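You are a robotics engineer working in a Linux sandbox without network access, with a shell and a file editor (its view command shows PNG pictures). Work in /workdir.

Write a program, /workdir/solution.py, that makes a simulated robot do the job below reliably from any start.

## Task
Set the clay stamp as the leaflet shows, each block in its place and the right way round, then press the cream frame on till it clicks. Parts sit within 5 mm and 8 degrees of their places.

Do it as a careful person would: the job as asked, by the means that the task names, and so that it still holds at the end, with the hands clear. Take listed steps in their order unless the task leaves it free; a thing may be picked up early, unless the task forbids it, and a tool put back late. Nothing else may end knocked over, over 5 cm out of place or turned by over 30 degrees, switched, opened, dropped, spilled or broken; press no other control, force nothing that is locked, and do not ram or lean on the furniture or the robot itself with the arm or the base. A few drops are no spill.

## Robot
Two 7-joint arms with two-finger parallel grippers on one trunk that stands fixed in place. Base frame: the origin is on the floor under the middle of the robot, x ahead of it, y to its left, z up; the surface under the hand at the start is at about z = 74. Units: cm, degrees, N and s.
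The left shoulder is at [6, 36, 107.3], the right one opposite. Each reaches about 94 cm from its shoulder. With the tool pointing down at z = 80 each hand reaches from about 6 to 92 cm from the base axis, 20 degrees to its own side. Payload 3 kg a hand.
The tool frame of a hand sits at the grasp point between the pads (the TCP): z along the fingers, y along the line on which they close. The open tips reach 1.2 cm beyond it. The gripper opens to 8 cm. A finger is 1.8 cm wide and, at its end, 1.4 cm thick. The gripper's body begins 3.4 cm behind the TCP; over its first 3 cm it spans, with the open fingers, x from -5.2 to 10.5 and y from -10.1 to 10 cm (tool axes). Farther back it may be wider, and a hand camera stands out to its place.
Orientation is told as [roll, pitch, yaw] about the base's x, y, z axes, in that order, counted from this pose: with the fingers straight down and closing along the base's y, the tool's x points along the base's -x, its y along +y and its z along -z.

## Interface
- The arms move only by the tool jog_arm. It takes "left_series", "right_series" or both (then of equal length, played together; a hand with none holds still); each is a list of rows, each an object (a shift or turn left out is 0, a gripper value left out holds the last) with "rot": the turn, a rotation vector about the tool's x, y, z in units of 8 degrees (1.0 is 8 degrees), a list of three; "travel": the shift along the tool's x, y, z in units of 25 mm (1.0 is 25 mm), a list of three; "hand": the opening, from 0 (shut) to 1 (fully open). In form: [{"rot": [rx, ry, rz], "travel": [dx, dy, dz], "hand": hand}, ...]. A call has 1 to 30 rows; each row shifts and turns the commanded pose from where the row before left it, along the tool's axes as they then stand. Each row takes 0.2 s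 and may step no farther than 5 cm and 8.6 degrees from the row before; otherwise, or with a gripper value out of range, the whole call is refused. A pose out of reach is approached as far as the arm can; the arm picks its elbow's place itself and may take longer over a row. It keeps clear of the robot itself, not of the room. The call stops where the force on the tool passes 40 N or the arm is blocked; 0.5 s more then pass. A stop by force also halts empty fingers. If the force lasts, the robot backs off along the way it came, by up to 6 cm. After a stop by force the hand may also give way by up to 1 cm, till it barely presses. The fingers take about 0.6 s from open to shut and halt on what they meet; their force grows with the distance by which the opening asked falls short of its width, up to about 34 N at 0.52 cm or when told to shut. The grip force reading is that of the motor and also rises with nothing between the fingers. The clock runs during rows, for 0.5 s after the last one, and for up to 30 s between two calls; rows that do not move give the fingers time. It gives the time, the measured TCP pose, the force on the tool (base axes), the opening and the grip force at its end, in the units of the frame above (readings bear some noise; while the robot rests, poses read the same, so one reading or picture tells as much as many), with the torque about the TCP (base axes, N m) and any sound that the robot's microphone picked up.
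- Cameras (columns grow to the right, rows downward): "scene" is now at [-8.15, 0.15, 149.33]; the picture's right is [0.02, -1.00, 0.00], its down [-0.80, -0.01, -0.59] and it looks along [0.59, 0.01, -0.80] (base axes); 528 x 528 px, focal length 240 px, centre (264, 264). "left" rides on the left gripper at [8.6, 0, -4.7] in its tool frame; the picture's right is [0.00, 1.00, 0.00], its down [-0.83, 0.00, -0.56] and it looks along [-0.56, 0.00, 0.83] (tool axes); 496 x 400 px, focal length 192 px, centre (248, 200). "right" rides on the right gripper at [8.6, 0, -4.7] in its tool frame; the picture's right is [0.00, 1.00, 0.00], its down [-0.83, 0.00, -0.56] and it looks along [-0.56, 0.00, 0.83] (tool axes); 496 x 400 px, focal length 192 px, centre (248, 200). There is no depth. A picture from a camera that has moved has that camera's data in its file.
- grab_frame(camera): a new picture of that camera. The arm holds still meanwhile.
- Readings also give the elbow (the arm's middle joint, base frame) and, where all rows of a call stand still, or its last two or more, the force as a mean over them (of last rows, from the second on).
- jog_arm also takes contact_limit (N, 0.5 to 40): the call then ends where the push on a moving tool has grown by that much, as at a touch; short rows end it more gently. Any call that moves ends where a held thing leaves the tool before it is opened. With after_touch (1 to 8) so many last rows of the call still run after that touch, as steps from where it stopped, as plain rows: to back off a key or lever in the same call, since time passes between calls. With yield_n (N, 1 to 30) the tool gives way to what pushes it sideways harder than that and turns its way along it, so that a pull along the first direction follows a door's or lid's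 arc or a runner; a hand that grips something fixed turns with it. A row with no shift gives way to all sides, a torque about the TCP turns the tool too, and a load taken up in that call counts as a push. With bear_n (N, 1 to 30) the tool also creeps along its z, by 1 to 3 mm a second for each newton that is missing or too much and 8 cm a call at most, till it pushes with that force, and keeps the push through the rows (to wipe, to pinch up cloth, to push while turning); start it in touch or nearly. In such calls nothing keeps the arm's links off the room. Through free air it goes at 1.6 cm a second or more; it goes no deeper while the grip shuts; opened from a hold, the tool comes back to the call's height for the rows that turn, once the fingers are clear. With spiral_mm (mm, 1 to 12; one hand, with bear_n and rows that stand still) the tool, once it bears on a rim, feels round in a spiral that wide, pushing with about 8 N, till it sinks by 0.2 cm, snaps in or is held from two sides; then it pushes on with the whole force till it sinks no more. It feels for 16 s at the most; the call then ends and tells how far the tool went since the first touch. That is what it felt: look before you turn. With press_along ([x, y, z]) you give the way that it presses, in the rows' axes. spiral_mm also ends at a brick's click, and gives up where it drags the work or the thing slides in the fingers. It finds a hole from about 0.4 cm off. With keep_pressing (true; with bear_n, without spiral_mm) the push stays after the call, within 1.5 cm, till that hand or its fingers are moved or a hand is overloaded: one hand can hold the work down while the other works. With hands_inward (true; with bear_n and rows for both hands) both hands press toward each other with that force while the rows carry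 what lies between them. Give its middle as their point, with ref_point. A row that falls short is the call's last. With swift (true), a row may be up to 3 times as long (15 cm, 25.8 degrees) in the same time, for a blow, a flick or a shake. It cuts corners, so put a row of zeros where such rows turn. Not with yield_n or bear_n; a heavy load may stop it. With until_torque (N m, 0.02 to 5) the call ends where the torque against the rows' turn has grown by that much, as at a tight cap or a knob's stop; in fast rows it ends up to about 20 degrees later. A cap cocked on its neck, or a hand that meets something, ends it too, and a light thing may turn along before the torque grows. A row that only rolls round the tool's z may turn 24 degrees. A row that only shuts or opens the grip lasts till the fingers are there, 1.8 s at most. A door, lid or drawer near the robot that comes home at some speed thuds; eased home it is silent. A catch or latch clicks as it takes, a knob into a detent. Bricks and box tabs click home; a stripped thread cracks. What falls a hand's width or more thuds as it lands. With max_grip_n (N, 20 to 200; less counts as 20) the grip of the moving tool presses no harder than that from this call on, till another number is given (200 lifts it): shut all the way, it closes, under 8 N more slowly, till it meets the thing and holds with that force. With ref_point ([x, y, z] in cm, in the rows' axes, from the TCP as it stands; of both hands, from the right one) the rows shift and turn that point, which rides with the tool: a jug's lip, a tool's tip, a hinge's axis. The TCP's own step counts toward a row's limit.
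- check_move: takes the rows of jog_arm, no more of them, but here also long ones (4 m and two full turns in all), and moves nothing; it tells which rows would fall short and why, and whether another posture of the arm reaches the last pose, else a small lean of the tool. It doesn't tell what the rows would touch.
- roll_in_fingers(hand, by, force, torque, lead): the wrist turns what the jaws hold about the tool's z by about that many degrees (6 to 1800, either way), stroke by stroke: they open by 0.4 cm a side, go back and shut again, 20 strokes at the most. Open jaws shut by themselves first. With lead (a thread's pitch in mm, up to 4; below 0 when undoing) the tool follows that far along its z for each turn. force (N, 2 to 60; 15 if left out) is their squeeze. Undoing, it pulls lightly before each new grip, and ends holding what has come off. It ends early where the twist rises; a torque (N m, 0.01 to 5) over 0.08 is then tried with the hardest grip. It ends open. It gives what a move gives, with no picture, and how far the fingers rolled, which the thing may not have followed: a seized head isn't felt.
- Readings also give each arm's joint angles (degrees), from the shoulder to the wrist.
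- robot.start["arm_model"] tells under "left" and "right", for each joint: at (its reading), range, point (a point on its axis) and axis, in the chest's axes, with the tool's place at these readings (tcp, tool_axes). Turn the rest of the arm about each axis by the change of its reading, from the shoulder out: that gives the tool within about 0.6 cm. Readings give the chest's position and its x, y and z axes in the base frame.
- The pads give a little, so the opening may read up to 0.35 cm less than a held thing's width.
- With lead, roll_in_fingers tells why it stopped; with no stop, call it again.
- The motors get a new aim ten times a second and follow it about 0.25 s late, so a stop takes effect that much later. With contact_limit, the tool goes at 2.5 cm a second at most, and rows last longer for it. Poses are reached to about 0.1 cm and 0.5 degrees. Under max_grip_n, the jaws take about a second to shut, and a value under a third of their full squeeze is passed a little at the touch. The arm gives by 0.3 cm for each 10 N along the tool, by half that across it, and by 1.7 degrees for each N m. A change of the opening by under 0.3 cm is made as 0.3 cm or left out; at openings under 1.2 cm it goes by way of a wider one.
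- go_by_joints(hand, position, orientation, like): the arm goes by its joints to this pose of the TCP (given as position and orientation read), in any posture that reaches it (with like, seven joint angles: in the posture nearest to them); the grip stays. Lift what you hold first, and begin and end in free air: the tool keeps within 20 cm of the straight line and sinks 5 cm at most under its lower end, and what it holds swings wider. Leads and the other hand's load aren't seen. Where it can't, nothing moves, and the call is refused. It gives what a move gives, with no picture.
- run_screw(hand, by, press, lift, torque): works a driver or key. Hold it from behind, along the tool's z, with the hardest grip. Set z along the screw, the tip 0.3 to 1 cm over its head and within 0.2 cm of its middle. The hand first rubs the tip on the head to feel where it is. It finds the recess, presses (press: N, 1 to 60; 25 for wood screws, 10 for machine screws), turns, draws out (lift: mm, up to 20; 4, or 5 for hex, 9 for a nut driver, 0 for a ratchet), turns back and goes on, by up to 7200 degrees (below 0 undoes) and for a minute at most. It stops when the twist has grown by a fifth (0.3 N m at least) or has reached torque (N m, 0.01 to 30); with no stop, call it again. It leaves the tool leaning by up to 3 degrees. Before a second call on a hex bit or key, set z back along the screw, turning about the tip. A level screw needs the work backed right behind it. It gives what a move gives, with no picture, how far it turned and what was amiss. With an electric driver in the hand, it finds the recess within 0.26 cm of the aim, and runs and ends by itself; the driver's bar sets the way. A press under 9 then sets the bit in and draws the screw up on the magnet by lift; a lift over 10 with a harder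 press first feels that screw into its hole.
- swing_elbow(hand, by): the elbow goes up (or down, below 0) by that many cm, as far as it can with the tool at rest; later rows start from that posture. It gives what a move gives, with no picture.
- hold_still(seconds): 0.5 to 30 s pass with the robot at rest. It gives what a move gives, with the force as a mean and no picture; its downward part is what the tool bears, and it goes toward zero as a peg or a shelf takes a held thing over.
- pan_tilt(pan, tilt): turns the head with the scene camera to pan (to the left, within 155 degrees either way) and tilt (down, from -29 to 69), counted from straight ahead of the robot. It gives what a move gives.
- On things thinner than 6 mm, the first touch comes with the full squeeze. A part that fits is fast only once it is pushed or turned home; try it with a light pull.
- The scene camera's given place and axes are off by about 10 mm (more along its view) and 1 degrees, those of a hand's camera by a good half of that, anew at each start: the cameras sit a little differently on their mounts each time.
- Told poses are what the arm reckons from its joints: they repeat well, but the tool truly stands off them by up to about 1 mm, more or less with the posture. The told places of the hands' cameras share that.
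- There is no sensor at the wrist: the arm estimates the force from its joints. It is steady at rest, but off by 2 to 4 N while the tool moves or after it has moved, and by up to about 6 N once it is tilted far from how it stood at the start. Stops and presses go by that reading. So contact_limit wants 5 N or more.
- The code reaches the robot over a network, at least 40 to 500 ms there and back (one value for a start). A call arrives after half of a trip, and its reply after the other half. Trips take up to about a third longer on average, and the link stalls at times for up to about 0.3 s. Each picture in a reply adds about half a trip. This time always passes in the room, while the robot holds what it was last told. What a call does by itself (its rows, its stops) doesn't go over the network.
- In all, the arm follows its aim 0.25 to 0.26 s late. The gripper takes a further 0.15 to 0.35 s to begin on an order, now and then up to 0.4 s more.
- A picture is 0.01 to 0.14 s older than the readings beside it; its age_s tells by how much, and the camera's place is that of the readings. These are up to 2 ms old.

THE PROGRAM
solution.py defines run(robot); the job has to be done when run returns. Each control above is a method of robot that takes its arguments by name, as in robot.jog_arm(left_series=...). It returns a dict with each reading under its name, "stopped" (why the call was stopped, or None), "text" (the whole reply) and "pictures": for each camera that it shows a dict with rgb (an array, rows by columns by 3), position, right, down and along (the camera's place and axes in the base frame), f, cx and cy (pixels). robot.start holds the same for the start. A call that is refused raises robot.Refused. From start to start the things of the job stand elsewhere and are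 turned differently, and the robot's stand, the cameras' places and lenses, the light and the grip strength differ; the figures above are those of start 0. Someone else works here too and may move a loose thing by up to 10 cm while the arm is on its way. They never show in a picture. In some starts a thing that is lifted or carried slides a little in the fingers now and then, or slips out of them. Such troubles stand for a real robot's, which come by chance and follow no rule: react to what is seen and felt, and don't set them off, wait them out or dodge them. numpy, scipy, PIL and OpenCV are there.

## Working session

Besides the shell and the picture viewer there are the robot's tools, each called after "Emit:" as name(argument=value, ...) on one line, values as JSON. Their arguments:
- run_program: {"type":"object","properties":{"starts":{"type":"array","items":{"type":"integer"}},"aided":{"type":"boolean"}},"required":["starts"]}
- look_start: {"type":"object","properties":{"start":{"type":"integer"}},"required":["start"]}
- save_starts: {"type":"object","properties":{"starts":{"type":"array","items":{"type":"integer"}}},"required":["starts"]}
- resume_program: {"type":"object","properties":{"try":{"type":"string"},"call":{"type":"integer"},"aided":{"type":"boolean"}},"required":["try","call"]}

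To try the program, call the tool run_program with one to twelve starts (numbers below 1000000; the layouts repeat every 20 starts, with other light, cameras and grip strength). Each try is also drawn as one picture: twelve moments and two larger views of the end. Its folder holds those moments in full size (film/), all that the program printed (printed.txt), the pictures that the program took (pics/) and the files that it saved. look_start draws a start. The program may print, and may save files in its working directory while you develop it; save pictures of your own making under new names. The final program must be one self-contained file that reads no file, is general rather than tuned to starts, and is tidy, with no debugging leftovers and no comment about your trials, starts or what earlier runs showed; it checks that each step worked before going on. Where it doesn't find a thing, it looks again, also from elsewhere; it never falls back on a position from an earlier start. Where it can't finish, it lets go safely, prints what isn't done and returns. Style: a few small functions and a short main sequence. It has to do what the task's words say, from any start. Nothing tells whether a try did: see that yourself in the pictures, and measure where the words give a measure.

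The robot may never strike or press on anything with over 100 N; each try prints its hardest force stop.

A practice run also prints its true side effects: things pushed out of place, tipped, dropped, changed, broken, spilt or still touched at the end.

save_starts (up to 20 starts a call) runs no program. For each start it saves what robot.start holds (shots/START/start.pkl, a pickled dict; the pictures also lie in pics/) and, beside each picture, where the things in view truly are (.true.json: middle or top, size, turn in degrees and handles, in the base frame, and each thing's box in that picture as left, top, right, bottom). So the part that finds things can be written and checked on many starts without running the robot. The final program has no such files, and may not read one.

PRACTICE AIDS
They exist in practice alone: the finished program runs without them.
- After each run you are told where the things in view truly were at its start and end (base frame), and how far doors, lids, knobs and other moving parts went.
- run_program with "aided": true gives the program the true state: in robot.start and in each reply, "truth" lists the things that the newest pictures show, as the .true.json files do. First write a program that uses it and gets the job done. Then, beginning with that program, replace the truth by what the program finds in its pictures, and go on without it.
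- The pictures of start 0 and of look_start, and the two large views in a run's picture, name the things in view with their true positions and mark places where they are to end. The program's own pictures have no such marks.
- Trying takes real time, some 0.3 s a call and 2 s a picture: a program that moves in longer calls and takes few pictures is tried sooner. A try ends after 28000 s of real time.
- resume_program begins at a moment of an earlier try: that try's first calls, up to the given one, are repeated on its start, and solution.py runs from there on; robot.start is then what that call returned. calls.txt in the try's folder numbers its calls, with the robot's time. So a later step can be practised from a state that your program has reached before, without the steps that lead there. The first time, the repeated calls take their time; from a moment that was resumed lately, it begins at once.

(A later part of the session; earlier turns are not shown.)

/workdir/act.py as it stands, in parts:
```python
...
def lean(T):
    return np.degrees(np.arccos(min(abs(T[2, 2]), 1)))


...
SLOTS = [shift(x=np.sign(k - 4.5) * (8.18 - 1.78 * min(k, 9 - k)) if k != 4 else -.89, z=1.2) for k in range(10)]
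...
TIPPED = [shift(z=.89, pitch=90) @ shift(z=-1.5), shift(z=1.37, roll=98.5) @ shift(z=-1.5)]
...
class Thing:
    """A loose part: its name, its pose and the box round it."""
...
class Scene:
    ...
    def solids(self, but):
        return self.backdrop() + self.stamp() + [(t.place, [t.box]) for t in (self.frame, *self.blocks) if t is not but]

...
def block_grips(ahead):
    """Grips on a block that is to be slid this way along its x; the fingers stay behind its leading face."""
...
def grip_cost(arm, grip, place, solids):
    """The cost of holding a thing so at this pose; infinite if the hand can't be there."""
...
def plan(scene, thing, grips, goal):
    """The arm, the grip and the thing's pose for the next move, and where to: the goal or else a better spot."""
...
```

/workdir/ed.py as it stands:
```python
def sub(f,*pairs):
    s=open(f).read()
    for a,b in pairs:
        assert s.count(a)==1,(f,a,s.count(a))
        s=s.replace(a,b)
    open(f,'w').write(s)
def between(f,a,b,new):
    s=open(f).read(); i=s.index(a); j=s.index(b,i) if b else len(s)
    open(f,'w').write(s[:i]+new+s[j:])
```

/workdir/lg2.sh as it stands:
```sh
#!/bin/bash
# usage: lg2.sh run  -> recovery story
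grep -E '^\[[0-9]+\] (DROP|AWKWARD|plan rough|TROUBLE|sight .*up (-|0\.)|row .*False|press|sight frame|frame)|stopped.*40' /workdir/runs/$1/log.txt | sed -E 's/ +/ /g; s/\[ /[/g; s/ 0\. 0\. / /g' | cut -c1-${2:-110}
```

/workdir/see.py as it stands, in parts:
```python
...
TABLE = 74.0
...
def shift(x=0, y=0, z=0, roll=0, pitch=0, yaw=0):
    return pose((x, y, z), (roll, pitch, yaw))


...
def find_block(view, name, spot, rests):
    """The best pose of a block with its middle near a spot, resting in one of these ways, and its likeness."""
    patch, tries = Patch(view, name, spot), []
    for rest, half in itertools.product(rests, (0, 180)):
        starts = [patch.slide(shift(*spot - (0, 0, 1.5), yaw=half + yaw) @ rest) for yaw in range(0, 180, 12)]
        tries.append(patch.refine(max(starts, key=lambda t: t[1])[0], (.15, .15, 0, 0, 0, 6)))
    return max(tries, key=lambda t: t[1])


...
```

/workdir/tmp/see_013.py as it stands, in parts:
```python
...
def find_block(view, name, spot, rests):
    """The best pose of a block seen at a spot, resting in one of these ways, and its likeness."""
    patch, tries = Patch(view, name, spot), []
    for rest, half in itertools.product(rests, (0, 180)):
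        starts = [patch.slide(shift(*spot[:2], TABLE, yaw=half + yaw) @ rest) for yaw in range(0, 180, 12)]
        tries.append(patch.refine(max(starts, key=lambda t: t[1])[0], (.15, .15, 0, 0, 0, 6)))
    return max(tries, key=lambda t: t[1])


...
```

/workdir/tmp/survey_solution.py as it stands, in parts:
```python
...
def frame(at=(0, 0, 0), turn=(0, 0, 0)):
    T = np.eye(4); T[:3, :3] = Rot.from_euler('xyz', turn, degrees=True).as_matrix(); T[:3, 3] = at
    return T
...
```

Emit:
run_program(starts=[63,65,78,70], aided=true)

```text
start 63: the program ran to its end; ended at 1295 s after 644 calls; force stops 0; side effects: none; picture: runs/020_start63/film.png
truly, at the start (base frame, cm): steel stamp bed middle [60.7, -5.7, 75.6], turned -161.0 degrees; star block middle [68.3, 15.3, 75.6], turned 33.0 degrees; letter block middle [66.6, -33.7, 75.6], turned -3.0 degrees; letter block middle [60.0, 13.7, 75.6], turned 58.0 degrees; letter block middle [77.8, -32.1, 75.6], turned -90.0 degrees; letter block middle [82.4, 26.9, 75.6], turned 49.0 degrees; letter block middle [71.2, -16.8, 75.6], turned -77.0 degrees; letter block middle [76.5, 11.6, 75.6], turned 95.0 degrees; letter block middle [72.3, -27.3, 75.6], turned 176.0 degrees; letter block middle [66.6, 30.6, 75.6], turned -100.0 degrees; star block middle [53.6, -26.6, 75.6], turned -113.0 degrees; keeper frame middle [77.7, -3.3, 75.8], turned -91.0 degrees; frame rest middle [77.7, -3.3, 74.6], turned -91.0 degrees
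truly, at the end (base frame, cm): steel stamp bed middle [60.7, -5.7, 75.6], turned -161.0 degrees; star block middle [50.2, 1.4, 75.4], turned 21.0 degrees; letter block middle [54.6, -7.7, 76.8], turned -161.0 degrees; letter block middle [50.3, -39.9, 74.9], turned -161.0 degrees; letter block middle [77.8, -32.1, 75.6], turned -90.0 degrees; letter block middle [82.4, 26.9, 75.6], turned 49.0 degrees; letter block middle [71.2, -16.8, 75.6], turned -77.0 degrees; letter block middle [76.5, 11.6, 75.6], turned 95.0 degrees; letter block middle [72.3, -27.3, 75.6], turned 176.0 degrees; letter block middle [66.6, 30.6, 75.6], turned -100.0 degrees; star block middle [52.9, -8.3, 76.8], turned -162.0 degrees; keeper frame middle [77.7, -3.3, 75.8], turned -91.0 degrees; spacer tube middle [61.5, -80.8, 81.5], turned -90.0 degrees
solution.py:703: UserWarning: Gimbal lock detected. Setting third angle to zero since it is not possible to uniquely determine all angles.
  if len(elect(votes, 0.5)) >= wanted.count(name):
solution.py:705: UserWarning: Gimbal lock detected. Setting third angle to zero since it is not possible to uniquely determine all angles.
  self.blocks += [Thing(name, place) for place in elect(votes, 0.1)[:wanted.count(name)]]
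solution.py:690: UserWarning: Gimbal lock detected. Setting third angle to zero since it is not possible to uniquely determine all angles.
  self.find_blocks(views, self.read_row())
th

During handling of the above exception, another exception occurred:

Traceback (most recent call last):
  File "solution.py", line 1117, in run
    _run(_Recorder(robot))
    ~~~~^^^^^^^^^^^^^^^^^^
  File "solution.py", line 1072, in run
    note("TROUBLE", trouble)  # dev
    ~~~~^^^^^^^^^^^^^^^^^^^^
  File "solution.py", line 1158, in note
    raise RuntimeError("stuck")
RuntimeError: stuck

start 65: the program ran to its end; ended at 1486 s after 690 calls; force stops 0; side effects: none; picture: runs/020_start65/film.png
truly, at the start (base frame, cm): steel stamp bed middle [57.5, -6.6, 75.6], turned 89.0 degrees; star block middle [64.0, 22.3, 75.6], turned -34.0 degrees; letter block middle [67.0, -36.0, 75.6], turned -137.0 degrees; letter block middle [60.4, 16.2, 75.6], turned -5.0 degrees; letter block middle [57.4, -29.7, 75.6], turned -87.0 degrees; letter block middle [76.0, 21.6, 75.6], turned 77.0 degrees; letter block middle [48.8, -12.5, 75.6], turned -87.0 degrees; letter block middle [49.5, 0.6, 75.6], turned 23.0 degrees; letter block middle [52.4, -22.3, 75.6], turned 149.0 degrees; letter block middle [47.7, 31.8, 75.6], turned -62.0 degrees; star block middle [47.2, -32.7, 75.6], turned -156.0 degrees; keeper frame middle [72.0, -6.2, 75.8], turned -82.0 degrees; frame rest middle [72.0, -6.2, 74.6], turned -82.0 degrees; small clay petal middle [62.8, 62.8, 77.5], turned -90.0 degrees; clay candle seat middle [69.7, 60.2, 76.1], turned -90.0 degrees; small clay petal middle [70.8, 66.9, 77.5], turned -90.0 degrees
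truly, at the end (base frame, cm): steel stamp bed middle [57.5, -6.6, 75.6], turned 89.0 degrees; star block middle [57.7, 1.5, 76.8], turned -91.0 degrees; letter block middle [57.7, -0.3, 76.8], turned 88.0 degrees; letter block middle [66.0, 39.8, 74.9], turned -92.0 degrees; letter block middle [57.4, -29.7, 75.6], turned -87.0 degrees; letter block middle [76.0, 21.6, 75.6], turned 77.0 degrees; letter block middle [48.8, -12.5, 75.6], turned -87.0 degrees; letter block middle [49.5, 0.6, 75.6], turned 23.0 degrees; letter block middle [52.4, -22.3, 75.6], turned 149.0 degrees; letter block middle [47.7, 31.8, 75.6], turned -62.0 degrees; star block middle [47.2, -32.7, 75.6], turned -156.0 degrees; keeper frame middle [72.0, -6.2, 75.8], turned -82.0 degrees; clay candle seat middle [69.7, 60.2, 76.1], turned -90.0 degrees; small clay petal middle [62.8, 62.8, 77.5], turned -90.0 degrees; small clay petal middle [70.8, 66.9, 77.5], turned -90.0 degrees; bud vase middle [94.5, 34.0, 80.0], turned -90.0 degrees
solution.py:703: UserWarning: Gimbal lock detected. Setting third angle to zero since it is not possible to uniquely determine all angles.
  if len(elect(votes, 0.5)) >= wanted.count(name):
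solution.py:705: UserWarning: Gimbal lock detected. Setting third angle to zero since it is not possible to uniquely determine all angles.
  self.blocks += [Thing(name, place) for place in elect(votes, 0.1)[:wanted.count(name)]]
solution.py:690: UserWarning: Gimbal lock detected. Setting third angle to zero since it is not possible to uniquely determine all angles.
  self.find_blocks(views, self.read_row())
th

During handling of the above exception, another exception occurred:

Traceback (most recent call last):
  File "solution.py", line 1117, in run
    _run(_Recorder(robot))
    ~~~~^^^^^^^^^^^^^^^^^^
  File "solution.py", line 1072, in run
    note("TROUBLE", trouble)  # dev
    ~~~~^^^^^^^^^^^^^^^^^^^^
  File "solution.py", line 1158, in note
    raise RuntimeError("stuck")
RuntimeError: stuck

start 78: the program ran to its end; ended at 984 s after 460 calls; force stops 0; side effects: none; picture: runs/020_start78/film.png
truly, at the start (base frame, cm): steel stamp bed middle [57.4, -16.5, 75.6], turned 174.0 degrees; star block middle [71.1, 13.5, 75.6], turned 6.0 degrees; letter block middle [52.2, -34.0, 75.6], turned -73.0 degrees; letter block middle [64.0, 12.5, 75.6], turned -135.0 degrees; letter block middle [76.6, -39.3, 75.6], turned -90.0 degrees; letter block middle [59.4, 7.2, 75.6], turned 118.0 degrees; letter block middle [62.5, -27.0, 75.6], turned -65.0 degrees; letter block middle [57.0, -0.7, 75.6], turned -76.0 degrees; letter block middle [67.7, -29.6, 75.6], turned -87.0 degrees; letter block middle [63.1, 25.2, 75.6], turned -127.0 degrees; star block middle [48.7, -28.4, 75.6], turned -20.0 degrees; keeper frame middle [76.5, -4.8, 75.8], turned -82.0 degrees; frame rest middle [76.5, -4.8, 74.6], turned -82.0 degrees; small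 clay petal middle [72.8, 57.8, 77.5], turned -90.0 degrees
truly, at the end (base frame, cm): steel stamp bed middle [57.4, -16.5, 75.6], turned 174.0 degrees; star block middle [50.7, -6.1, 75.4], turned -6.0 degrees; letter block middle [51.0, -15.8, 76.8], turned 174.0 degrees; letter block middle [46.3, 20.1, 74.9], turned 27.0 degrees; letter block middle [76.6, -39.3, 75.6], turned -90.0 degrees; letter block middle [59.4, 7.2, 75.6], turned 118.0 degrees; letter block middle [62.5, -27.0, 75.6], turned -65.0 degrees; letter block middle [57.0, -0.7, 75.6], turned -76.0 degrees; letter block middle [67.7, -29.6, 75.6], turned -87.0 degrees; letter block middle [63.1, 25.2, 75.6], turned -127.0 degrees; star block middle [49.3, -15.6, 76.8], turned -6.0 degrees; keeper frame middle [76.5, -4.8, 75.8], turned -82.0 degrees; frame rest middle [76.5, -4.8, 74.6], turned -82.0 degrees
solution.py:703: UserWarning: Gimbal lock detected. Setting third angle to zero since it is not possible to uniquely determine all angles.
  if len(elect(votes, 0.5)) >= wanted.count(name):
solution.py:705: UserWarning: Gimbal lock detected. Setting third angle to zero since it is not possible to uniquely determine all angles.
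  self.blocks += [Thing(name, place) for place in elect(votes, 0.1)[:wanted.count(name)]]
solution.py:690: UserWarning: Gimbal lock detected. Setting third angle to zero since it is not possible to uniquely determine all angles.
  self.find_blocks(views, self.read_row())
ne

During handling of the above exception, another exception occurred:

Traceback (most recent call last):
  File "solution.py", line 1117, in run
    _run(_Recorder(robot))
    ~~~~^^^^^^^^^^^^^^^^^^
  File "solution.py", line 1072, in run
    note("TROUBLE", trouble)  # dev
    ~~~~^^^^^^^^^^^^^^^^^^^^
  File "solution.py", line 1158, in note
    raise RuntimeError("stuck")
RuntimeError: stuck

start 70: the program ran to its end; ended at 1157 s after 561 calls; force stops 0; side effects: none; picture: runs/020_start70/film.png
truly, at the start (base frame, cm): steel stamp bed middle [68.8, -6.6, 75.6], turned 101.0 degrees; star block middle [78.0, 10.3, 75.6], turned 123.0 degrees; letter block middle [55.9, -32.6, 75.6], turned 124.0 degrees; letter block middle [62.8, 21.3, 75.6], turned 119.0 degrees; letter block middle [75.1, -24.5, 75.6], turned -112.0 degrees; letter block middle [76.4, 20.5, 75.6], turned -64.0 degrees; letter block middle [60.0, -20.6, 75.6], turned -82.0 degrees; letter block middle [60.1, 2.0, 75.6], turned -105.0 degrees; letter block middle [81.8, -22.2, 75.6], turned -138.0 degrees; letter block middle [51.9, 21.6, 75.6], turned -45.0 degrees; star block middle [76.1, -33.5, 75.6], turned -54.0 degrees; keeper frame middle [80.4, -5.9, 75.8], turned 84.0 degrees; frame rest middle [83.0, -6.0, 74.6], turned -90.0 degrees
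truly, at the end (base frame, cm): steel stamp bed middle [68.8, -6.6, 75.6], turned 101.0 degrees; star block middle [69.7, -11.6, 76.1], turned -79.0 degrees; letter block middle [67.6, -0.3, 76.8], turned 101.0 degrees; letter block middle [67.9, -2.0, 76.8], turned 101.0 degrees; letter block middle [68.3, -3.8, 76.8], turned 101.0 degrees; letter block middle [68.6, -5.5, 76.8], turned 101.0 degrees; letter block middle [60.0, -20.6, 75.6], turned -82.0 degrees; letter block middle [60.1, 2.0, 75.6], turned -105.0 degrees; letter block middle [81.8, -22.2, 75.6], turned -138.0 degrees; letter block middle [51.9, 21.6, 75.6], turned -45.0 degrees; star block middle [67.3, 1.4, 76.8], turned 101.0 degrees; keeper frame middle [80.4, -5.9, 75.8], turned 84.0 degrees; frame rest middle [83.0, -6.0, 74.6], turned -90.0 degrees; stamp leaflet middle [103.9, 1.7, 87.3], turned -81.0 degrees
nd

During handling of the above exception, another exception occurred:

Traceback (most recent call last):
  File "solution.py", line 1117, in run
    _run(_Recorder(robot))
    ~~~~^^^^^^^^^^^^^^^^^^
  File "solution.py", line 1072, in run
    note("TROUBLE", trouble)  # dev
    ~~~~^^^^^^^^^^^^^^^^^^^^
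  File "solution.py", line 1158, in note
    raise RuntimeError("stuck")
RuntimeError: stuck
```

```bash
cd /workdir; for s in 63 65 78 70; do echo == $s; ./lg2.sh 020_start$s 130; done
```

```text
== 63
[18] frame [77.6 -3.26 75.14 -1.61 0.02 89.35]
[22] row star 0.46 0.46 0.40 0.05 False
[34] DROP ('star', 0) lower_in [52.07 -4.04 80.24 -0.07 0.26 -161.37]
[34] TROUBLE test drop
[52] frame [77.62 -3.26 75.09 -1.68 0.17 89.17]
[56] row star 0.45 0.46 0.45 0.10 False
[56] row star 0.47 0.49 -0.15 -0.30 False
[78] DROP ('C', 1) travel [65.62 -13.35 80.16 -179.4 ]
[78] TROUBLE test drop
[99] frame [77.55 -3.29 75.17 -1.73 -0.17 89.46]
[103] row star 0.46 0.46 0.40 0.05 False
[126] DROP ('R', 2) travel [55.97 3.51 80.18 160.9 ]
[126] TROUBLE test drop
[147] frame [77.58 -3.29 75.17 -1.7 -0.16 89.51]
[151] row star 0.46 0.47 0.40 0.10 False
[153] sight R 0.88@[55.1 3.6 75. ] up 0.0 161 0.29@[53.6 3.8 74.1] up 1.0 74
[153] AWKWARD no hand can take the R
[157] plan rough R right [0. 0. 1.55 180. ] [3.13 -11.43] [50. -40. 74. -116.22]
[168] sight R 0.85@[51.2 -39.6 75. ] up 0.0 -152 0.15@[49.8 -40.1 74.1] up 1.0 23
[168] AWKWARD no hand can take the R
[172] plan rough R right [0. 0. 1.55 180. ] [21.12 29.05] [46. -40. 74. 63.78]
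[183] sight R 0.85@[45.4 -41.4 75. ] up 0.0 73 0.32@[45.7 -40.5 74.1] up 1.0 74
[185] sight R 0.71@[45.5 -41.2 74.4] up 0.0 73 0.20@[45.7 -40.4 73.5] up 1.0 72
[185] AWKWARD no hand can take the R
[189] plan rough R right [0. 0. 1.55 180. ] [25.11 27.72] [46. -36. 74. 108.78]
[200] sight R 0.84@[44.7 -35.5 75. ] up 0.0 -18 0.15@[45.5 -35.9 74.1] up 1.0 -19
[202] sight R 0.75@[44.8 -35.6 74.4] up 0.0 -18 0.19@[45.6 -35.9 73.5] up 1.0 -18
[202] AWKWARD no hand can take the R
[206] plan rough R right [0. 0. 1.55 180. ] [23.68 23.79] [46. -40. 74. 63.78]
[220] sight R 0.87@[47. -39.4 75. ] up 0.0 -152 0.15@[45.6 -39.9 74.1] up 1.0 23
[220] AWKWARD no hand can take the R
[224] plan rough R right [0. 0. 1.55 180. ] [24.99 27.56] [46. -40. 74. -116.22]
[235] sight R 0.86@[46.5 -38.8 75. ] up 0.0 -108 0.21@[46. -40. 74.1] up 1.0 -113
[237] sight R 0.72@[46.6 -38.8 74.4] up 0.0 -108 0.19@[46.3 -39.6 73.5] up 1.0 -108
[237] AWKWARD no hand can take the R
[244] plan rough R right [0. 0. 1.55 180. ] [24.64 27.66] [46. -20. 74. -161.22]
[253] TROUBLE found no grip to place the R with
[273] frame [77.61 -3.29 75.15 -1.72 -0.15 89.49]
[277] row star 0.46 0.46 0.45 0.10 False
[277] AWKWARD no hand can take the R
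[281] plan rough R right [0. 0. 1.55 0. ] [18.59 8.82] [46. -40. 74. 63.67]
[292] sight R 0.84@[46.4 -41.4 75. ] up 0.0 117 0.16@[46.1 -40.5 74.1] up 1.0 115
[294] sight R 0.72@[46.4 -41.3 74.4] up 0.0 118 0.20@[46. -40.6 73.5] up 1.0 117
[294] AWKWARD no hand can take the R
[298] plan rough R right [0. 0. 1.55 180. ] [24.99 27.95] [46. -40. 74. -161.33]
[309] sight R 0.90@[46.3 -41.5 75. ] up 0.0 108 0.39@[45.5 -40.2 74.1] up 1.0 14
[311] sight R 0.75@[46.4 -41.4 74.4] up 0.0 108 0.20@[46.1 -40.6 73.5] up 1.0 -73
[311] AWKWARD no hand can take the R
[315] plan rough R right [0. 0. 1.55 90. ] [24.94 28. ] [46. -40. 74. 18.67]
[326] sight R 0.90@[45.5 -38.9 75. ] up 0.0 -71 0.42@[45.6 -40.3 74.1] up 1.0 25
[328] sight R 0.75@[45.7 -38.9 74.4] up 0.0 -70 0.16@[46. -39.7 73.5] up 1.0 -70
[328] AWKWARD no hand can take the R
[332] plan rough R right [0. 0. 1.55 180. ] [24.62 27.76] [46. -36. 74. 108.67]
[343] sight R 0.87@[47.4 -35.4 75. ] up 0.0 -162 0.42@[46. -35.4 74.1] up 1.0 -68
[346] sight R 0.69@[47.4 -35.5 74.4] up 0.0 -162 0.22@[46.6 -35.8 73.5] up 1.0 18
[346] AWKWARD no hand can take the R
[354] plan rough R right [0. 0. 1.55 180. ] [23.34 23.98] [46. -20. 74. -161.33]
[365] sight R 0.79@[47.2 -19.5 75. ] up 0.0 -162 0.30@[46. -19.9 74.1] up 1.0 -162
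[370] sight R 0.74@[47.4 -19.4 74.4] up 0.0 -161 0.24@[46.5 -19.7 73.5] up 1.0 19
[370] AWKWARD no hand can take the R
[375] plan rough R right [0. 0. 1.55 180. ] [18.09 8.71] [46. -40. 74. -116.33]
[387] TROUBLE found no grip to place the R with
[407] frame [77.62 -3.24 75.14 -1.28 0.36 88.82]
[414] row star 0.45 0.46 0.45 0.15 False
[417] sight R 0.70@[46.5 -39.2 74.3] up 0.0 -116 0.19@[46.2 -40. 73.4] up 1.0 63
[417] AWKWARD no hand can take the R
[421] plan rough R right [0. 0. 1.55 180. ] [24.76 28.03] [46. -36. 74. -26.45]
[432] sight R 0.83@[45. -36.6 75. ] up 0.0 18 0.14@[46.4 -35.8 74.1] up 1.0 22
[434] sight R 0.71@[45. -36.5 74.4] up 0.0 19 0.20@[45.8 -36.3 73.5] up 1.0 18
[434] AWKWARD no hand can take the R
[438] plan rough R right [0. 0. 1.55 180. ] [23.36 24.02] [50. -36. 74. -26.45]
[449] sight R 0.81@[51.2 -36.7 75. ] up 0.0 153 0.27@[50.4 -36.3 74.1] up 1.0 -26
[451] sight R 0.70@[51.1 -36.7 74.4] up 0.0 153 0.21@[50.4 -36.3 73.5] up 1.0 153
[451] AWKWARD no hand can take the R
[455] plan rough R right [0. 0. 1.55 180. ] [19.76 25.41] [50. -20. 74. -161.45]
[466] sight R 0.84@[51.1 -20.5 75. ] up 0.0 154 0.13@[49.9 -19.6 74.1] up 1.0 -30
[468] sight R 0.54@[51.2 -20.5 74.4] up 0.0 154 0.26@[50.4 -20.2 73.5] up 1.0 -26
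[468] AWKWARD no hand can take the R
[472] plan rough R right [0. 0. 1.55 180. ] [14.55 10.23] [46. -36. 74. -161.45]
[483] sight R 0.88@[47.2 -36.4 75. ] up 0.0 155 0.14@[45.9 -35.5 74.1] up 1.0 -30
[485] sight R 0.64@[47.3 -36.4 74.4] up 0.0 155 0.20@[46.5 -36.1 73.5] up 1.0 155
[485] AWKWARD no hand can take the R
[489] plan rough R right [0. 0. 1.55 180. ] [23.4 24.04] [46. -36. 74. 108.55]
[500] sight R 0.86@[45.5 -37.3 75. ] up 0.0 67 0.16@[46.3 -36. 74.1] up 1.0 -118
[502] sight R 0.69@[45.5 -37.3 74.4] up 0.0 65 0.20@[45.8 -36.5 73.5] up 1.0 -113
[502] AWKWARD no hand can take the R
[506] plan rough R right [0. 0. 1.55 180. ] [23.57 24.07] [46. -40. 74. 108.55]
[515] TROUBLE found no grip to place the R with
[537] frame [77.61 -3.28 75.13 -1.69 -0.1 89.43]
[541] row star 0.46 0.46 0.45 0.10 False
[543] sight R 0.71@[44.9 -39.6 74.3] up 0.0 -25 0.16@[45.7 -40. 73.4] up 1.0 -25
[543] AWKWARD no hand can take the R
[547] plan rough R right [0. 0. 1.55 180. ] [24.76 27.85] [46. -36. 74. -26.64]
[558] sight R 0.82@[46.4 -37.4 75. ] up 0.0 111 0.16@[46.3 -35.8 74.1] up 1.0 29
[560] sight R 0.70@[46.4 -37.2 74.4] up 0.0 111 0.22@[46.1 -36.5 73.5] up 1.0 -69
[560] AWKWARD no hand can take the R
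[564] plan rough R right [0. 0. 1.55 180. ] [23.57 24.15] [46. -40. 74. -116.64]
[575] sight R 0.88@[47.4 -40.8 75. ] up 0.0 153 0.41@[46. -40.5 74.1] up 1.0 60
[577] sight R 0.73@[47.4 -40.8 74.4] up 0.0 153 0.18@[46.6 -40.4 73.5] up 1.0 -26
[577] AWKWARD no hand can take the R
[581] plan rough R right [0. 0. 1.55 180. ] [24.51 28.19] [46. -40. 74. 153.36]
[595] sight R 0.92@[46.5 -41.2 75. ] up 0.0 110 0.15@[46.2 -39.6 74.1] up 1.0 -75
[597] sight R 0.71@[46.4 -41.2 74.4] up 0.0 109 0.21@[46.2 -40.4 73.5] up 1.0 -70
[597] AWKWARD no hand can take the R
[601] plan rough R right [0. 0. 1.55 180. ] [24.75 27.91] [50. -40. 74. 63.36]
[612] sight R 0.87@[48.5 -39.5 75. ] up 0.0 -27 0.42@[49.6 -40.5 74.1] up 1.0 67
[614] sight R 0.76@[48.7 -39.4 74.4] up 0.0 -27 0.17@[49.4 -39.8 73.5] up 1.0 -26
[614] AWKWARD no hand can take the R
[618] plan rough R right [0. 0. 1.55 -90. ] [20.99 28.92] [50. -40. 74. 18.36]
[629] sight R 0.87@[51.1 -40.6 75. ] up 0.0 153 0.14@[49.9 -39.7 74.1] up 1.0 -31
[631] sight R 0.67@[51.2 -40.6 74.4] up 0.0 153 0.21@[50.4 -40.3 73.5] up 1.0 -27
[631] AWKWARD no hand can take the R
[635] plan rough R right [0. 0. 1.55 180. ] [20.87 29.27] [50. -40. 74. 63.36]
[644] TROUBLE found no grip to place the R with
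== 65
[18] frame [71.9 -6.07 75.03 0.25 0.66 97.93]
[37] DROP ('star', 0) lower_in [57.58 0.89 76.79 89.09]
[37] TROUBLE test drop
[60] frame [71.89 -6.12 75.05 0.54 0.2 98.13]
[102] DROP ('C', 1) lower_in [54.23 -5. 80.1 0.02 -0.02 88.69]
[102] TROUBLE test drop
[121] frame [71.84 -6.18 75.13 0.85 0.27 97.98]
[125] row star 0.49 0.48 0.10 0.15 False
[130] sight C 0.63@[53.1 -4.9 75.7] up -0.1 88 0.40@[51.3 -4.8 74.1] up 1.0 -92
[132] sight C 0.89@[53. -4.8 75.5] up -0.1 88 0.41@[51.4 -4.8 73.9] up 1.0 88
[170] DROP ('R', 2) lower_in [54.05 -2.6 80.14 0.07 -0.18 88.77]
[170] TROUBLE test drop
[190] frame [71.86 -6.14 75.08 0.58 0.16 98.23]
[194] row star 0.48 0.47 0.15 0.15 False
[194] AWKWARD no hand can take the R
[201] plan rough R left [0. 0. 1.55 180. ] [1.03 8.67] [66. 40. 74. 133.74]
[213] sight R 0.80@[67.1 39. 75. ] up 0.0 141 0.25@[66.1 39.8 74.1] up 1.0 -40
[213] AWKWARD no hand can take the R
[217] plan rough R left [0. 0. 1.55 180. ] [46.7 -7.42] [70. 40. 74. -136.26]
[228] sight R 0.83@[70. 41.6 75. ] up 0.0 -83 0.15@[69.6 40.3 74.1] up 1.0 16
[230] sight R 0.70@[69.9 41.4 74.4] up 0.0 -84 0.19@[70. 40.6 73.5] up 1.0 -83
[230] AWKWARD no hand can take the R
[234] plan rough R left [0. 0. 1.55 180. ] [47.08 -11.48] [70. 40. 74. 43.74]
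[245] sight R 0.85@[70.8 40.9 75. ] up 0.0 -130 0.26@[70.2 40.3 74.1] up 1.0 -132
[247] sight R 0.60@[70.8 40.8 74.4] up 0.0 -129 0.21@[70.3 40.1 73.5] up 1.0 -130
[247] AWKWARD no hand can take the R
[251] plan rough R left [0. 0. 1.55 180. ] [46.7 -11.46] [62. 40. 74. 178.74]
[262] sight R 0.86@[61.3 40.9 75. ] up 0.0 -37 0.24@[62. 40.4 74.1] up 1.0 -35
[264] sight R 0.82@[61.3 40.8 74.4] up 0.0 -36 0.21@[62.5 40.1 73.5] up 1.0 -130
[264] AWKWARD no hand can take the R
[268] plan rough R left [0. 0. 1.55 0. ] [46.79 -3.63] [62. 24. 74. -91.26]
[279] sight R 0.90@[63. 23.5 75. ] up 0.0 144 0.15@[61.6 24. 74.1] up 1.0 -135
[279] AWKWARD no hand can take the R
[283] plan rough R left [0. 0. 1.55 180. ] [30.91 -3.67] [58. 20. 74. -136.26]
[292] TROUBLE found no grip to place the R with
[313] frame [72.01 -6.1 74.96 0.55 -0.88 98.79]
[322] sight R 0.60@[57.6 21.1 74.3] up 0.0 -81 0.16@[57.8 20.4 73.4] up 1.0 -82
[322] AWKWARD no hand can take the R
[326] plan rough R left [0. 0. 1.55 0. ] [26.56 0.27] [66. 40. 74. -46.48]
[337] sight R 0.82@[67.1 39.3 75. ] up 0.0 141 0.27@[66.1 40.1 74.1] up 1.0 -41
[337] AWKWARD no hand can take the R
[341] plan rough R left [0. 0. 1.55 180. ] [46.98 -7.39] [70. 40. 74. 133.52]
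[352] sight R 0.87@[71.5 40.1 75. ] up 0.0 -176 0.13@[69.9 39.7 74.1] up 1.0 -172
[354] sight R 0.39@[71.2 40.2 74.4] up 0.0 -176 0.22@[70.4 40.1 73.5] up 1.0 -174
[354] AWKWARD the R block does not stand where it was
[358] plan rough R left [0. 0. 1.55 180. ] [46.91 -11.5 ] [62. 40. 74. 88.52]
[369] sight R 0.92@[63.6 39.9 75. ] up 0.0 180 0.37@[62.2 40.3 74.1] up 1.0 -84
[371] sight R 0.53@[63.4 40. 74.4] up 0.0 180 0.20@[62.6 40. 73.5] up 1.0 180
[371] AWKWARD no hand can take the R
[375] plan rough R left [0. 0. 1.55 180. ] [46.69 -3.7 ] [62. 40. 74. 178.52]
[386] sight R 0.84@[62.3 41.5 75. ] up 0.0 -90 0.42@[61.9 40.1 74.1] up 1.0 6
[388] sight R 0.66@[62.2 41.3 74.4] up 0.0 -90 0.18@[62.3 40.5 73.5] up 1.0 -91
[388] AWKWARD no hand can take the R
[392] plan rough R left [0. 0. 1.55 180. ] [46.82 -3.64] [62. 36. 74. -136.48]
[403] sight R 0.77@[61.3 35.3 75. ] up 0.0 43 0.24@[61.9 36. 74.1] up 1.0 -136
[405] sight R 0.84@[61.3 35.4 74.4] up 0.0 43 0.17@[62.2 36.5 73.5] up 1.0 -49
[405] AWKWARD no hand can take the R
[409] plan rough R left [0. 0. 1.55 180. ] [42.97 -3.65] [62. 40. 74. -136.48]
[418] TROUBLE found no grip to place the R with
[439] frame [71.95 -6.13 74.98 0.2 -0.84 98.98]
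[448] sight R 0.44@[62.9 39.9 74.3] up 0.0 180 0.20@[62.1 40. 73.4] up 1.0 179
[448] AWKWARD no hand can take the R
[455] plan rough R left [0. 0. 1.55 180. ] [46.57 -3.21] [62. 40. 74. 178.57]
[466] sight R 0.84@[62.3 41.5 75. ] up 0.0 -90 0.42@[61.8 40.1 74.1] up 1.0 6
[468] sight R 0.72@[62.2 41.3 74.4] up 0.0 -91 0.21@[61.9 39.9 73.5] up 1.0 0
[468] AWKWARD no hand can take the R
[475] plan rough R left [0. 0. 1.55 0. ] [46.79 -3.6 ] [62. 40. 74. -1.43]
[486] sight R 0.84@[63.4 40.1 75. ] up 0.0 179 0.20@[62.6 40.1 74.1] up 1.0 2
[488] sight R 0.47@[63.3 40. 74.4] up 0.0 178 0.21@[62.5 40.1 73.5] up 1.0 -1
[488] AWKWARD no hand can take the R
[495] plan rough R left [0. 0. 1.55 180. ] [46.76 -3.54] [62. 36. 74. 88.57]
[506] sight R 0.87@[63.6 35.9 75. ] up 0.0 178 0.38@[62.2 36.4 74.1] up 1.0 -87
[508] sight R 0.50@[63.5 36. 74.4] up 0.0 178 0.23@[62.6 36. 73.5] up 1.0 178
[508] AWKWARD no hand can take the R
[515] plan rough R left [0. 0. 1.55 180. ] [42.69 -3.78] [70. 40. 74. 43.57]
[526] sight R 0.80@[71. 38.9 75. ] up 0.0 135 0.37@[70.3 40.2 74.1] up 1.0 -128
[526] AWKWARD no hand can take the R
[530] plan rough R left [0. 0. 1.55 180. ] [46.71 -11.52] [70. 40. 74. 178.57]
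[541] sight R 0.82@[71.2 41. 75. ] up 0.0 -136 0.16@[70.2 39.8 74.1] up 1.0 -135
[543] sight R 0.62@[70.9 40.9 74.4] up 0.0 -136 0.21@[70.3 40.3 73.5] up 1.0 -135
[543] AWKWARD no hand can take the R
[550] plan rough R left [0. 0. 1.55 180. ] [46.96 -11.47] [62. 36. 74. 133.57]
[559] TROUBLE found no grip to place the R with
[580] frame [71.87 -6.13 75.09 0.96 0.09 98.21]
[589] sight R 0.86@[62. 37.3 75. ] up 0.0 -90 0.28@[62. 36.4 74.1] up 1.0 89
[591] sight R 0.62@[62.1 37.2 74.4] up 0.0 -90 0.21@[62.1 36.4 73.5] up 1.0 -89
[591] AWKWARD no hand can take the R
[595] plan rough R left [0. 0. 1.55 180. ] [42.71 -3.58] [70. 40. 74. -1.4]
[606] sight R 0.86@[71.2 40.2 75. ] up 0.0 -179 0.22@[70.3 40.2 74.1] up 1.0 -175
[608] sight R 0.36@[71.1 40.1 74.4] up 0.0 -179 0.22@[70.3 40.1 73.5] up 1.0 180
[608] AWKWARD the R block does not stand where it was
[612] plan rough R left [0. 0. 1.55 180. ] [47. -11.37] [62. 40. 74. 43.6]
[623] sight R 0.83@[63.1 38.9 75. ] up 0.0 134 0.35@[62.4 40.2 74.1] up 1.0 -130
[623] AWKWARD no hand can take the R
[627] plan rough R left [0. 0. 1.55 0. ] [46.56 -3.65] [62. 24. 74. -46.4]
[638] sight R 0.86@[60.7 24.2 75. ] up 0.0 -2 0.15@[61.6 24.1 74.1] up 1.0 176
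[640] sight R 0.59@[60.9 24.2 74.4] up 0.0 -2 0.15@[62.3 24.4 73.5] up 1.0 -95
[640] AWKWARD no hand can take the R
[644] plan rough R left [0. 0. 1.55 180. ] [30.84 -3.81] [66. 40. 74. 178.6]
[655] sight R 0.84@[66.1 38.5 75. ] up 0.0 89 0.42@[65.6 39.9 74.1] up 1.0 -8
[657] sight R 0.63@[66. 38.6 74.4] up 0.0 89 0.17@[66. 39.5 73.5] up 1.0 -91
[657] AWKWARD no hand can take the R
[664] plan rough R left [0. 0. 1.55 0. ] [46.63 -7.43] [70. 40. 74. -46.4]
[675] sight R 0.88@[69.2 40.7 75. ] up 0.0 -45 0.25@[69.8 40.1 74.1] up 1.0 -44
[677] sight R 0.80@[69.3 40.7 74.4] up 0.0 -45 0.16@[69.9 40.1 73.5] up 1.0 -45
[677] AWKWARD no hand can take the R
[681] plan rough R left [0. 0. 1.55 180. ] [46.72 -11.52] [66. 40. 74. 43.6]
[690] TROUBLE found no grip to place the R with
== 78
[18] frame [76.53 -4.82 75.02 -1.16 0.47 97.94]
[22] row star 0.46 0.46 0.45 0.20 False
[22] row star 0.47 0.47 -0.15 0.20 False
[34] DROP ('star', 0) lower_in [50.21 -11.42 80.16 0.17 0.25 173.69]
[34] TROUBLE test drop
[54] frame [76.51 -4.79 75.07 -1.04 0.36 98.11]
[58] row star 0.47 0.47 0.45 0.15 False
[58] row star 0.46 0.46 -0.15 0.20 False
[82] DROP ('C', 1) lower_in [51.42 -16.32 80.14 173.53]
[82] TROUBLE test drop
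[101] frame [76.48 -4.82 75.06 -0.96 0.41 97.92]
[105] row star 0.47 0.47 0.45 0.20 False
[109] plan rough C left [0. 0. 3.6 180. ] [5.67 0.19] [46. 40. 74. 173.55]
[144] DROP ('R', 2) lower_in [53.41 -16.05 79.67 174.06]
[144] TROUBLE test drop
[163] frame [76.51 -4.81 75.04 -1.04 0.3 98.16]
[167] row star 0.47 0.47 0.40 0.15 False
[171] plan rough R left [0. 0. 3.6 180. ] [3.79 0.59] [46. 40. 74. -96.77]
[178] TROUBLE stopped in row 13 (left hand): the held thing left the tool; the commanded pose is now the measured one
[196] frame [76.5 -4.79 75.05 -0.82 0.41 98.03]
[200] row star 0.46 0.46 0.40 0.15 False
[202] sight R 0.91@[49.3 15.6 75. ] up 0.0 -14 0.42@[50.6 14.9 74.1] up 1.0 80
[205] sight R 0.78@[49.5 15.8 74.4] up 0.0 -12 0.21@[50.8 15.2 73.5] up 1.0 82
[205] AWKWARD no hand can take the R
[209] plan rough R right [0. 0. 1.55 0. ] [10.15 -31.05] [46. -40. 74. -51.61]
[221] sight R 0.84@[46.9 -41.1 75. ] up 0.0 122 0.34@[46.4 -40.4 74.1] up 1.0 120
[223] sight R 0.74@[46.9 -40.9 74.4] up 0.0 121 0.23@[46.5 -40.2 73.5] up 1.0 123
[223] AWKWARD no hand can take the R
[230] plan rough R right [0. 0. 1.55 180. ] [8.19 24.66] [58. -8. 74. 173.39]
[241] sight R 0.81@[59.1 -8.8 75. ] up 0.0 133 0.15@[58.3 -7.7 74.1] up 1.0 -50
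[241] AWKWARD no hand can take the R
[245] plan rough R left [0. 0. 1.55 180. ] [-0.05 -8.72] [46. 40. 74. -141.61]
[259] sight R 0.90@[47.1 39.7 75. ] up 0.0 178 0.14@[45.6 40. 74.1] up 1.0 -6
[262] sight R 0.56@[47.3 39.6 74.4] up 0.0 178 0.23@[45.9 40. 73.5] up 1.0 -88
[262] AWKWARD no hand can take the R
[269] plan rough R left [0. 0. 1.55 180. ] [17.42 -54.57] [46. 20. 74. 173.39]
[280] sight R 0.78@[46.9 20. 75. ] up 0.0 175 0.38@[45.7 20.1 74.1] up 1.0 -9
[282] sight R 0.59@[47.1 19.8 74.4] up 0.0 175 0.25@[45.7 20.3 73.5] up 1.0 -90
[282] AWKWARD no hand can take the R
[289] plan rough R right [0. 0. 1.55 180. ] [15.37 -34.84] [46. -40. 74. 173.39]
[301] sight R 0.76@[46.8 -40. 75. ] up 0.0 173 0.24@[45.7 -39.8 74.1] up 1.0 173
[303] sight R 0.70@[46.9 -40. 74.4] up 0.0 173 0.17@[45.5 -40.2 73.5] up 1.0 77
[303] AWKWARD no hand can take the R
[310] plan rough R right [0. 0. 1.55 180. ] [8.84 24.62] [58. -8. 74. 173.39]
[315] TROUBLE stopped in row 4 (right hand): the held thing left the tool; the commanded pose is now the measured one
[337] frame [76.48 -4.78 75.06 -1.19 0.32 97.98]
[341] row star 0.46 0.46 0.45 0.20 False
[343] sight R 0.68@[48.1 -40.3 74.3] up 0.0 174 0.23@[47.3 -40.2 73.4] up 1.0 -7
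[343] AWKWARD no hand can take the R
[350] plan rough R right [0. 0. 1.55 180. ] [7.63 24.8 ] [58. -8. 74. 173.55]
[361] sight R 0.77@[59.4 -8. 75. ] up 0.0 174 0.20@[58.2 -7.9 74.1] up 1.0 175
[361] AWKWARD no hand can take the R
[365] plan rough R left [0. 0. 1.55 0. ] [0.11 -8.74] [46. 36. 74. -96.45]
[374] TROUBLE stopped in row 16 (left hand): the held thing left the tool; the commanded pose is now the measured one
[393] frame [76.48 -4.8 75.06 -1.14 0.4 97.96]
[397] row star 0.46 0.46 0.45 0.20 False
[400] sight R 0.66@[46.9 35.5 74.3] up 0.0 -101 0.18@[46.8 34.6 73.4] up 1.0 79
[400] AWKWARD no hand can take the R
[404] plan rough R left [0. 0. 1.55 180. ] [16. -49.23] [46. 40. 74. 173.7]
[415] sight R 0.84@[45.8 41.6 75. ] up 0.0 -96 0.41@[45.3 40.3 74.1] up 1.0 -1
[417] sight R 0.66@[46. 41.5 74.4] up 0.0 -96 0.19@[46. 40.6 73.5] up 1.0 -96
[417] AWKWARD no hand can take the R
[421] plan rough R left [0. 0. 1.55 0. ] [17.49 -55.29] [46. 36. 74. -51.3]
[432] sight R 0.90@[44.8 35. 75. ] up 0.0 39 0.44@[45.7 36.2 74.1] up 1.0 -54
[434] sight R 0.73@[44.7 34.9 74.4] up 0.0 39 0.20@[46. 35.6 73.5] up 1.0 132
[434] AWKWARD no hand can take the R
[438] plan rough R left [0. 0. 1.55 180. ] [17.25 -50.58] [46. 20. 74. 173.7]
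[449] sight R 0.92@[45.1 19.2 75. ] up 0.0 39 0.22@[46. 20.5 74.1] up 1.0 121
[451] sight R 0.75@[45. 19.2 74.4] up 0.0 39 0.23@[46.4 19.8 73.5] up 1.0 134
[451] AWKWARD no hand can take the R
[455] plan rough R left [0. 0. 1.55 180. ] [15.17 -34.97] [46. 40. 74. 38.7]
[460] TROUBLE stopped in row 4 (left hand): the held thing left the tool; the commanded pose is now the measured one
== 70
[18] frame [80.6 -5.99 75.18 -0.01 0.16 83.72]
[22] row star 0.48 0.47 -0.15 0.05 False
[27] sight star 0.65@[78. 10.3 74.1] up 1.0 122 0.26@[77.5 11. 75. ] up 0.0 -62
[36] DROP ('star', 0) lower_in [64.77 0.82 80.16 0.02 0.07 101.06]
[36] TROUBLE test drop
[56] frame [80.57 -6.02 75.2 0.1 -0.15 84.25]
[60] row star 0.55 0.54 -0.10 0.10 False
[67] plan rough star right [0. 0. 3.6 -90. ] [7.81 2.39] [46. 8. 74. 55.55]
[100] DROP ('C', 1) lower_in [64.26 -7.5 79.88 -0.05 0.32 100.64]
[100] TROUBLE test drop
[120] frame [80.57 -6.04 75.22 -0.51 -0.42 84.31]
[124] row star 0.46 0.46 0.10 -0.05 False
[131] plan rough C right [0. 0. 1.55 90. ] [-0.21 4.68] [46. -40. 74. 10.56]
[165] DROP ('R', 2) lower_in [65.42 -3.09 80.14 -0.06 0.19 101. ]
[165] TROUBLE test drop
[185] frame [80.63 -6.01 75.2 -1.31 -0.34 84.27]
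[196] plan rough R left [0. 0. 3.6 180. ] [4.05 2.56] [66. 40. 74. 145.59]
[203] TROUBLE stopped in row 15 (left hand): the held thing left the tool; the commanded pose is now the measured one
[222] frame [80.57 -6.02 75.21 -0.11 -0.16 84.22]
[236] TROUBLE stopped in row 4 (left hand): the held thing left the tool; the commanded pose is now the measured one
[256] frame [80.55 -6.04 75.24 -0.21 -0.21 84.15]
[288] DROP ('E', 3) lower_in [65.07 -4.52 80.16 -0.16 0.16 100.81]
[288] TROUBLE test drop
[309] frame [80.6 -6.04 75.16 -0.09 -0.29 84.24]
[318] sight E 0.79@[63.2 -4.9 75.7] up -0.1 101 0.41@[61.8 -5.1 74.1] up 1.0 -74
[320] sight E 0.74@[63. -4.8 75.5] up -0.1 100 0.41@[61.6 -5.1 73.9] up 1.0 -80
[346] sight A 0.56@[76.4 20.4 74.1] up 1.0 -63 0.27@[76.1 21.2 75. ] up 0.0 -62
[356] sight A 0.45@[69.7 20.3 74.1] up 1.0 -15 0.23@[69. 19. 75.] up 0.0 75
[365] DROP ('A', 4) lower_in [67.69 -6.04 80.14 -0.01 -0.22 100.87]
[365] TROUBLE test drop
[383] frame [80.58 -6.01 75.22 -0.11 -0.09 84.11]
[394] plan rough A left [0.8 -0. 4. 180. ] [-4.07 -0.54] [70. 36. 74. 145.56]
[406] sight A 0.90@[68.9 36.8 75.7] up -0.1 -124 0.58@[70. 36. 74.1] up 1.0 -125
[406] AWKWARD no hand can take the A
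[410] plan rough A left [0. 0. 1.55 180. ] [41.49 -9. ] [66. 36. 74. -79.44]
[424] sight A 0.81@[66.4 34.4 75.7] up -0.1 10 0.53@[66.2 35.7 74.1] up 1.0 10
[426] sight A 0.90@[66.4 34.4 75.5] up -0.1 10 0.49@[66.1 35.9 73.9] up 1.0 -169
[439] sight A 0.56@[66.3 35.8 74.1] up 1.0 -169 0.31@[66.5 37.2 75. ] up 0.0 -80
[463] DROP ('star', 5) lower_in [70.33 -13.93 80.15 100.91]
[463] TROUBLE test drop
[482] frame [80.56 -6.03 75.17 -0.59 -0.36 84.28]
[486] TROUBLE the star block was not found
[507] frame [80.52 -5.97 75.26 0.33 0.26 83.71]
[511] TROUBLE the star block was not found
[532] frame [80.52 -5.97 75.25 0.43 -0.04 84. ]
[536] TROUBLE the star block was not found
[557] frame [80.53 -6. 75.28 -0.57 -0.18 84.18]
[561] TROUBLE the star block was not found
```

```bash
cd /workdir && python - <<'EOF'
from ed import *
sub('see.py',("shift(*spot - (0, 0, 1.5), yaw=half + yaw) @ rest","shift(*spot[:2], TABLE, yaw=half + yaw) @ rest"))
EOF
cat w9.py; cat > z1.py <<'EOF'
from data2 import *
from act import *
class R: start=pickle.load(open('shots/0/start.pkl','rb'))
sc=Scene(R); sc.leaflet=shift(92,0,74,yaw=-90); sc.bed=shift(60.7,-5.7,74,yaw=-161); sc.frame=Thing('frame',shift(77.7,-3.3,75.2,yaw=-91)); sc.rest=sc.frame.place
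for ri,rest in enumerate(TIPPED):
  for xy in ((55,6),(46,-40),(62,36),(70,20),(50,15)):
    o=''
    for yaw in range(0,360,30):
        b=Thing('R',shift(*xy,74,yaw=yaw)@rest); sc.blocks=[b]
        grips=list(block_grips(1)); n=sum(grip_cost(a,g,b.place,sc.solids(b))<np.inf for a in sc.arms for g in grips)
        try: arm,grip,place,to=plan(sc,b,grips,sc.bed@SLOTS[7]); o+=f' {n}:{lean(to):.0f}'
        except Trouble: o+=f' {n}:X'
    print(ri,xy,o)
EOF
python z1.py
```

```text
from rec import *
class R: start=pickle.load(open('shots/0/start.pkl','rb'))
def scene_at(r,n):
    sc=Scene(R); last=lambda w:[a for i,a,k in r.notes if i<=n and a[0]==w][-1]
    sc.leaflet=shift(*last('leaflet')[1]); sc.bed=shift(*last('bed')[1]); sc.frame=Thing('frame',shift(*last('frame')[1])); sc.rest=sc.frame.place
    b=last('blocks')[1:]; sc.blocks=[Thing(nm,shift(*p[:3],yaw=p[3])) for nm,p in zip(b[::2],b[1::2])]
    return sc
if __name__=='__main__':
    r=Rec('014_start78'); sc=scene_at(r,121); t=sc.blocks[0]; t.place=shift(50.6,-27.4,75.6,98.5,0,154.9); sol=sc.solids(t)
    for g in list(block_grips(1))[-8:]:
        T=t.place@g.tool
        if lean(T)<60 and T[2,2]<0: print(parts(g.tool@DOWN).round(),'lean',lean(T).round(),[(round(a.strain(T),1),round(a.twist(T))) for a in sc.arms],apply(T,HAND)[:,2].min()-74,apply(T,g.fingers)[:,2].min()-74,clearance(apply(T,HAND),sol),clearance(apply(T,g.fingers),sol))
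    ims=[]
    for s in (63,73,65,78):
        r=Rec(f'014_start{s}'); n=r.at('blocks')[-1][0]; v=r.view(n); im,val=ink(v,'star')
        width = 2 * round(2.5 * v.focal / (v.camera[2, 3] - TABLE)) + 1
        th=cv2.morphologyEx(im, cv2.MORPH_TOPHAT, np.ones((width, width)))
        ims.append(np.hstack([np.clip(x*val/2,0,1)[::-1,::-1][170:300]*255 for x in (im,th)]).astype(np.uint8))
    sheet(ims,1)
0 (55, 6)  2:15 2:15 2:15 1:15 2:15 4:15 4:15 2:15 2:15 2:15 4:15 2:15
0 (46, -40)  2:15 2:15 2:15 2:15 2:15 2:15 2:15 0:X 0:X 2:15 2:15 2:15
0 (62, 36)  2:15 2:15 2:15 2:15 0:X 0:X 2:15 2:15 2:15 2:15 2:15 2:15
0 (70, 20)  0:X 0:X 2:15 2:15 0:X 2:15 4:15 4:15 4:15 2:15 0:X 0:X
0 (50, 15)  2:15 2:15 2:15 0:X 2:15 4:15 4:15 4:15 4:15 2:15 4:15 4:15
1 (55, 6)  1:15 2:15 2:15 1:15 1:15 1:15 0:X 1:15 2:15 2:15 2:15 2:15
1 (46, -40)  1:15 1:15 1:15 1:15 1:15 1:15 1:15 1:15 1:15 1:15 0:X 0:X
1 (62, 36)  1:15 1:15 1:15 1:15 1:15 1:15 1:15 0:X 0:X 1:15 1:15 1:15
1 (70, 20)  1:15 0:X 0:X 0:X 0:X 1:15 1:15 0:X 1:15 2:15 2:15 2:15
1 (50, 15)  1:15 2:15 2:15 1:15 1:15 1:15 0:X 1:15 2:15 2:15 2:15 2:15
```

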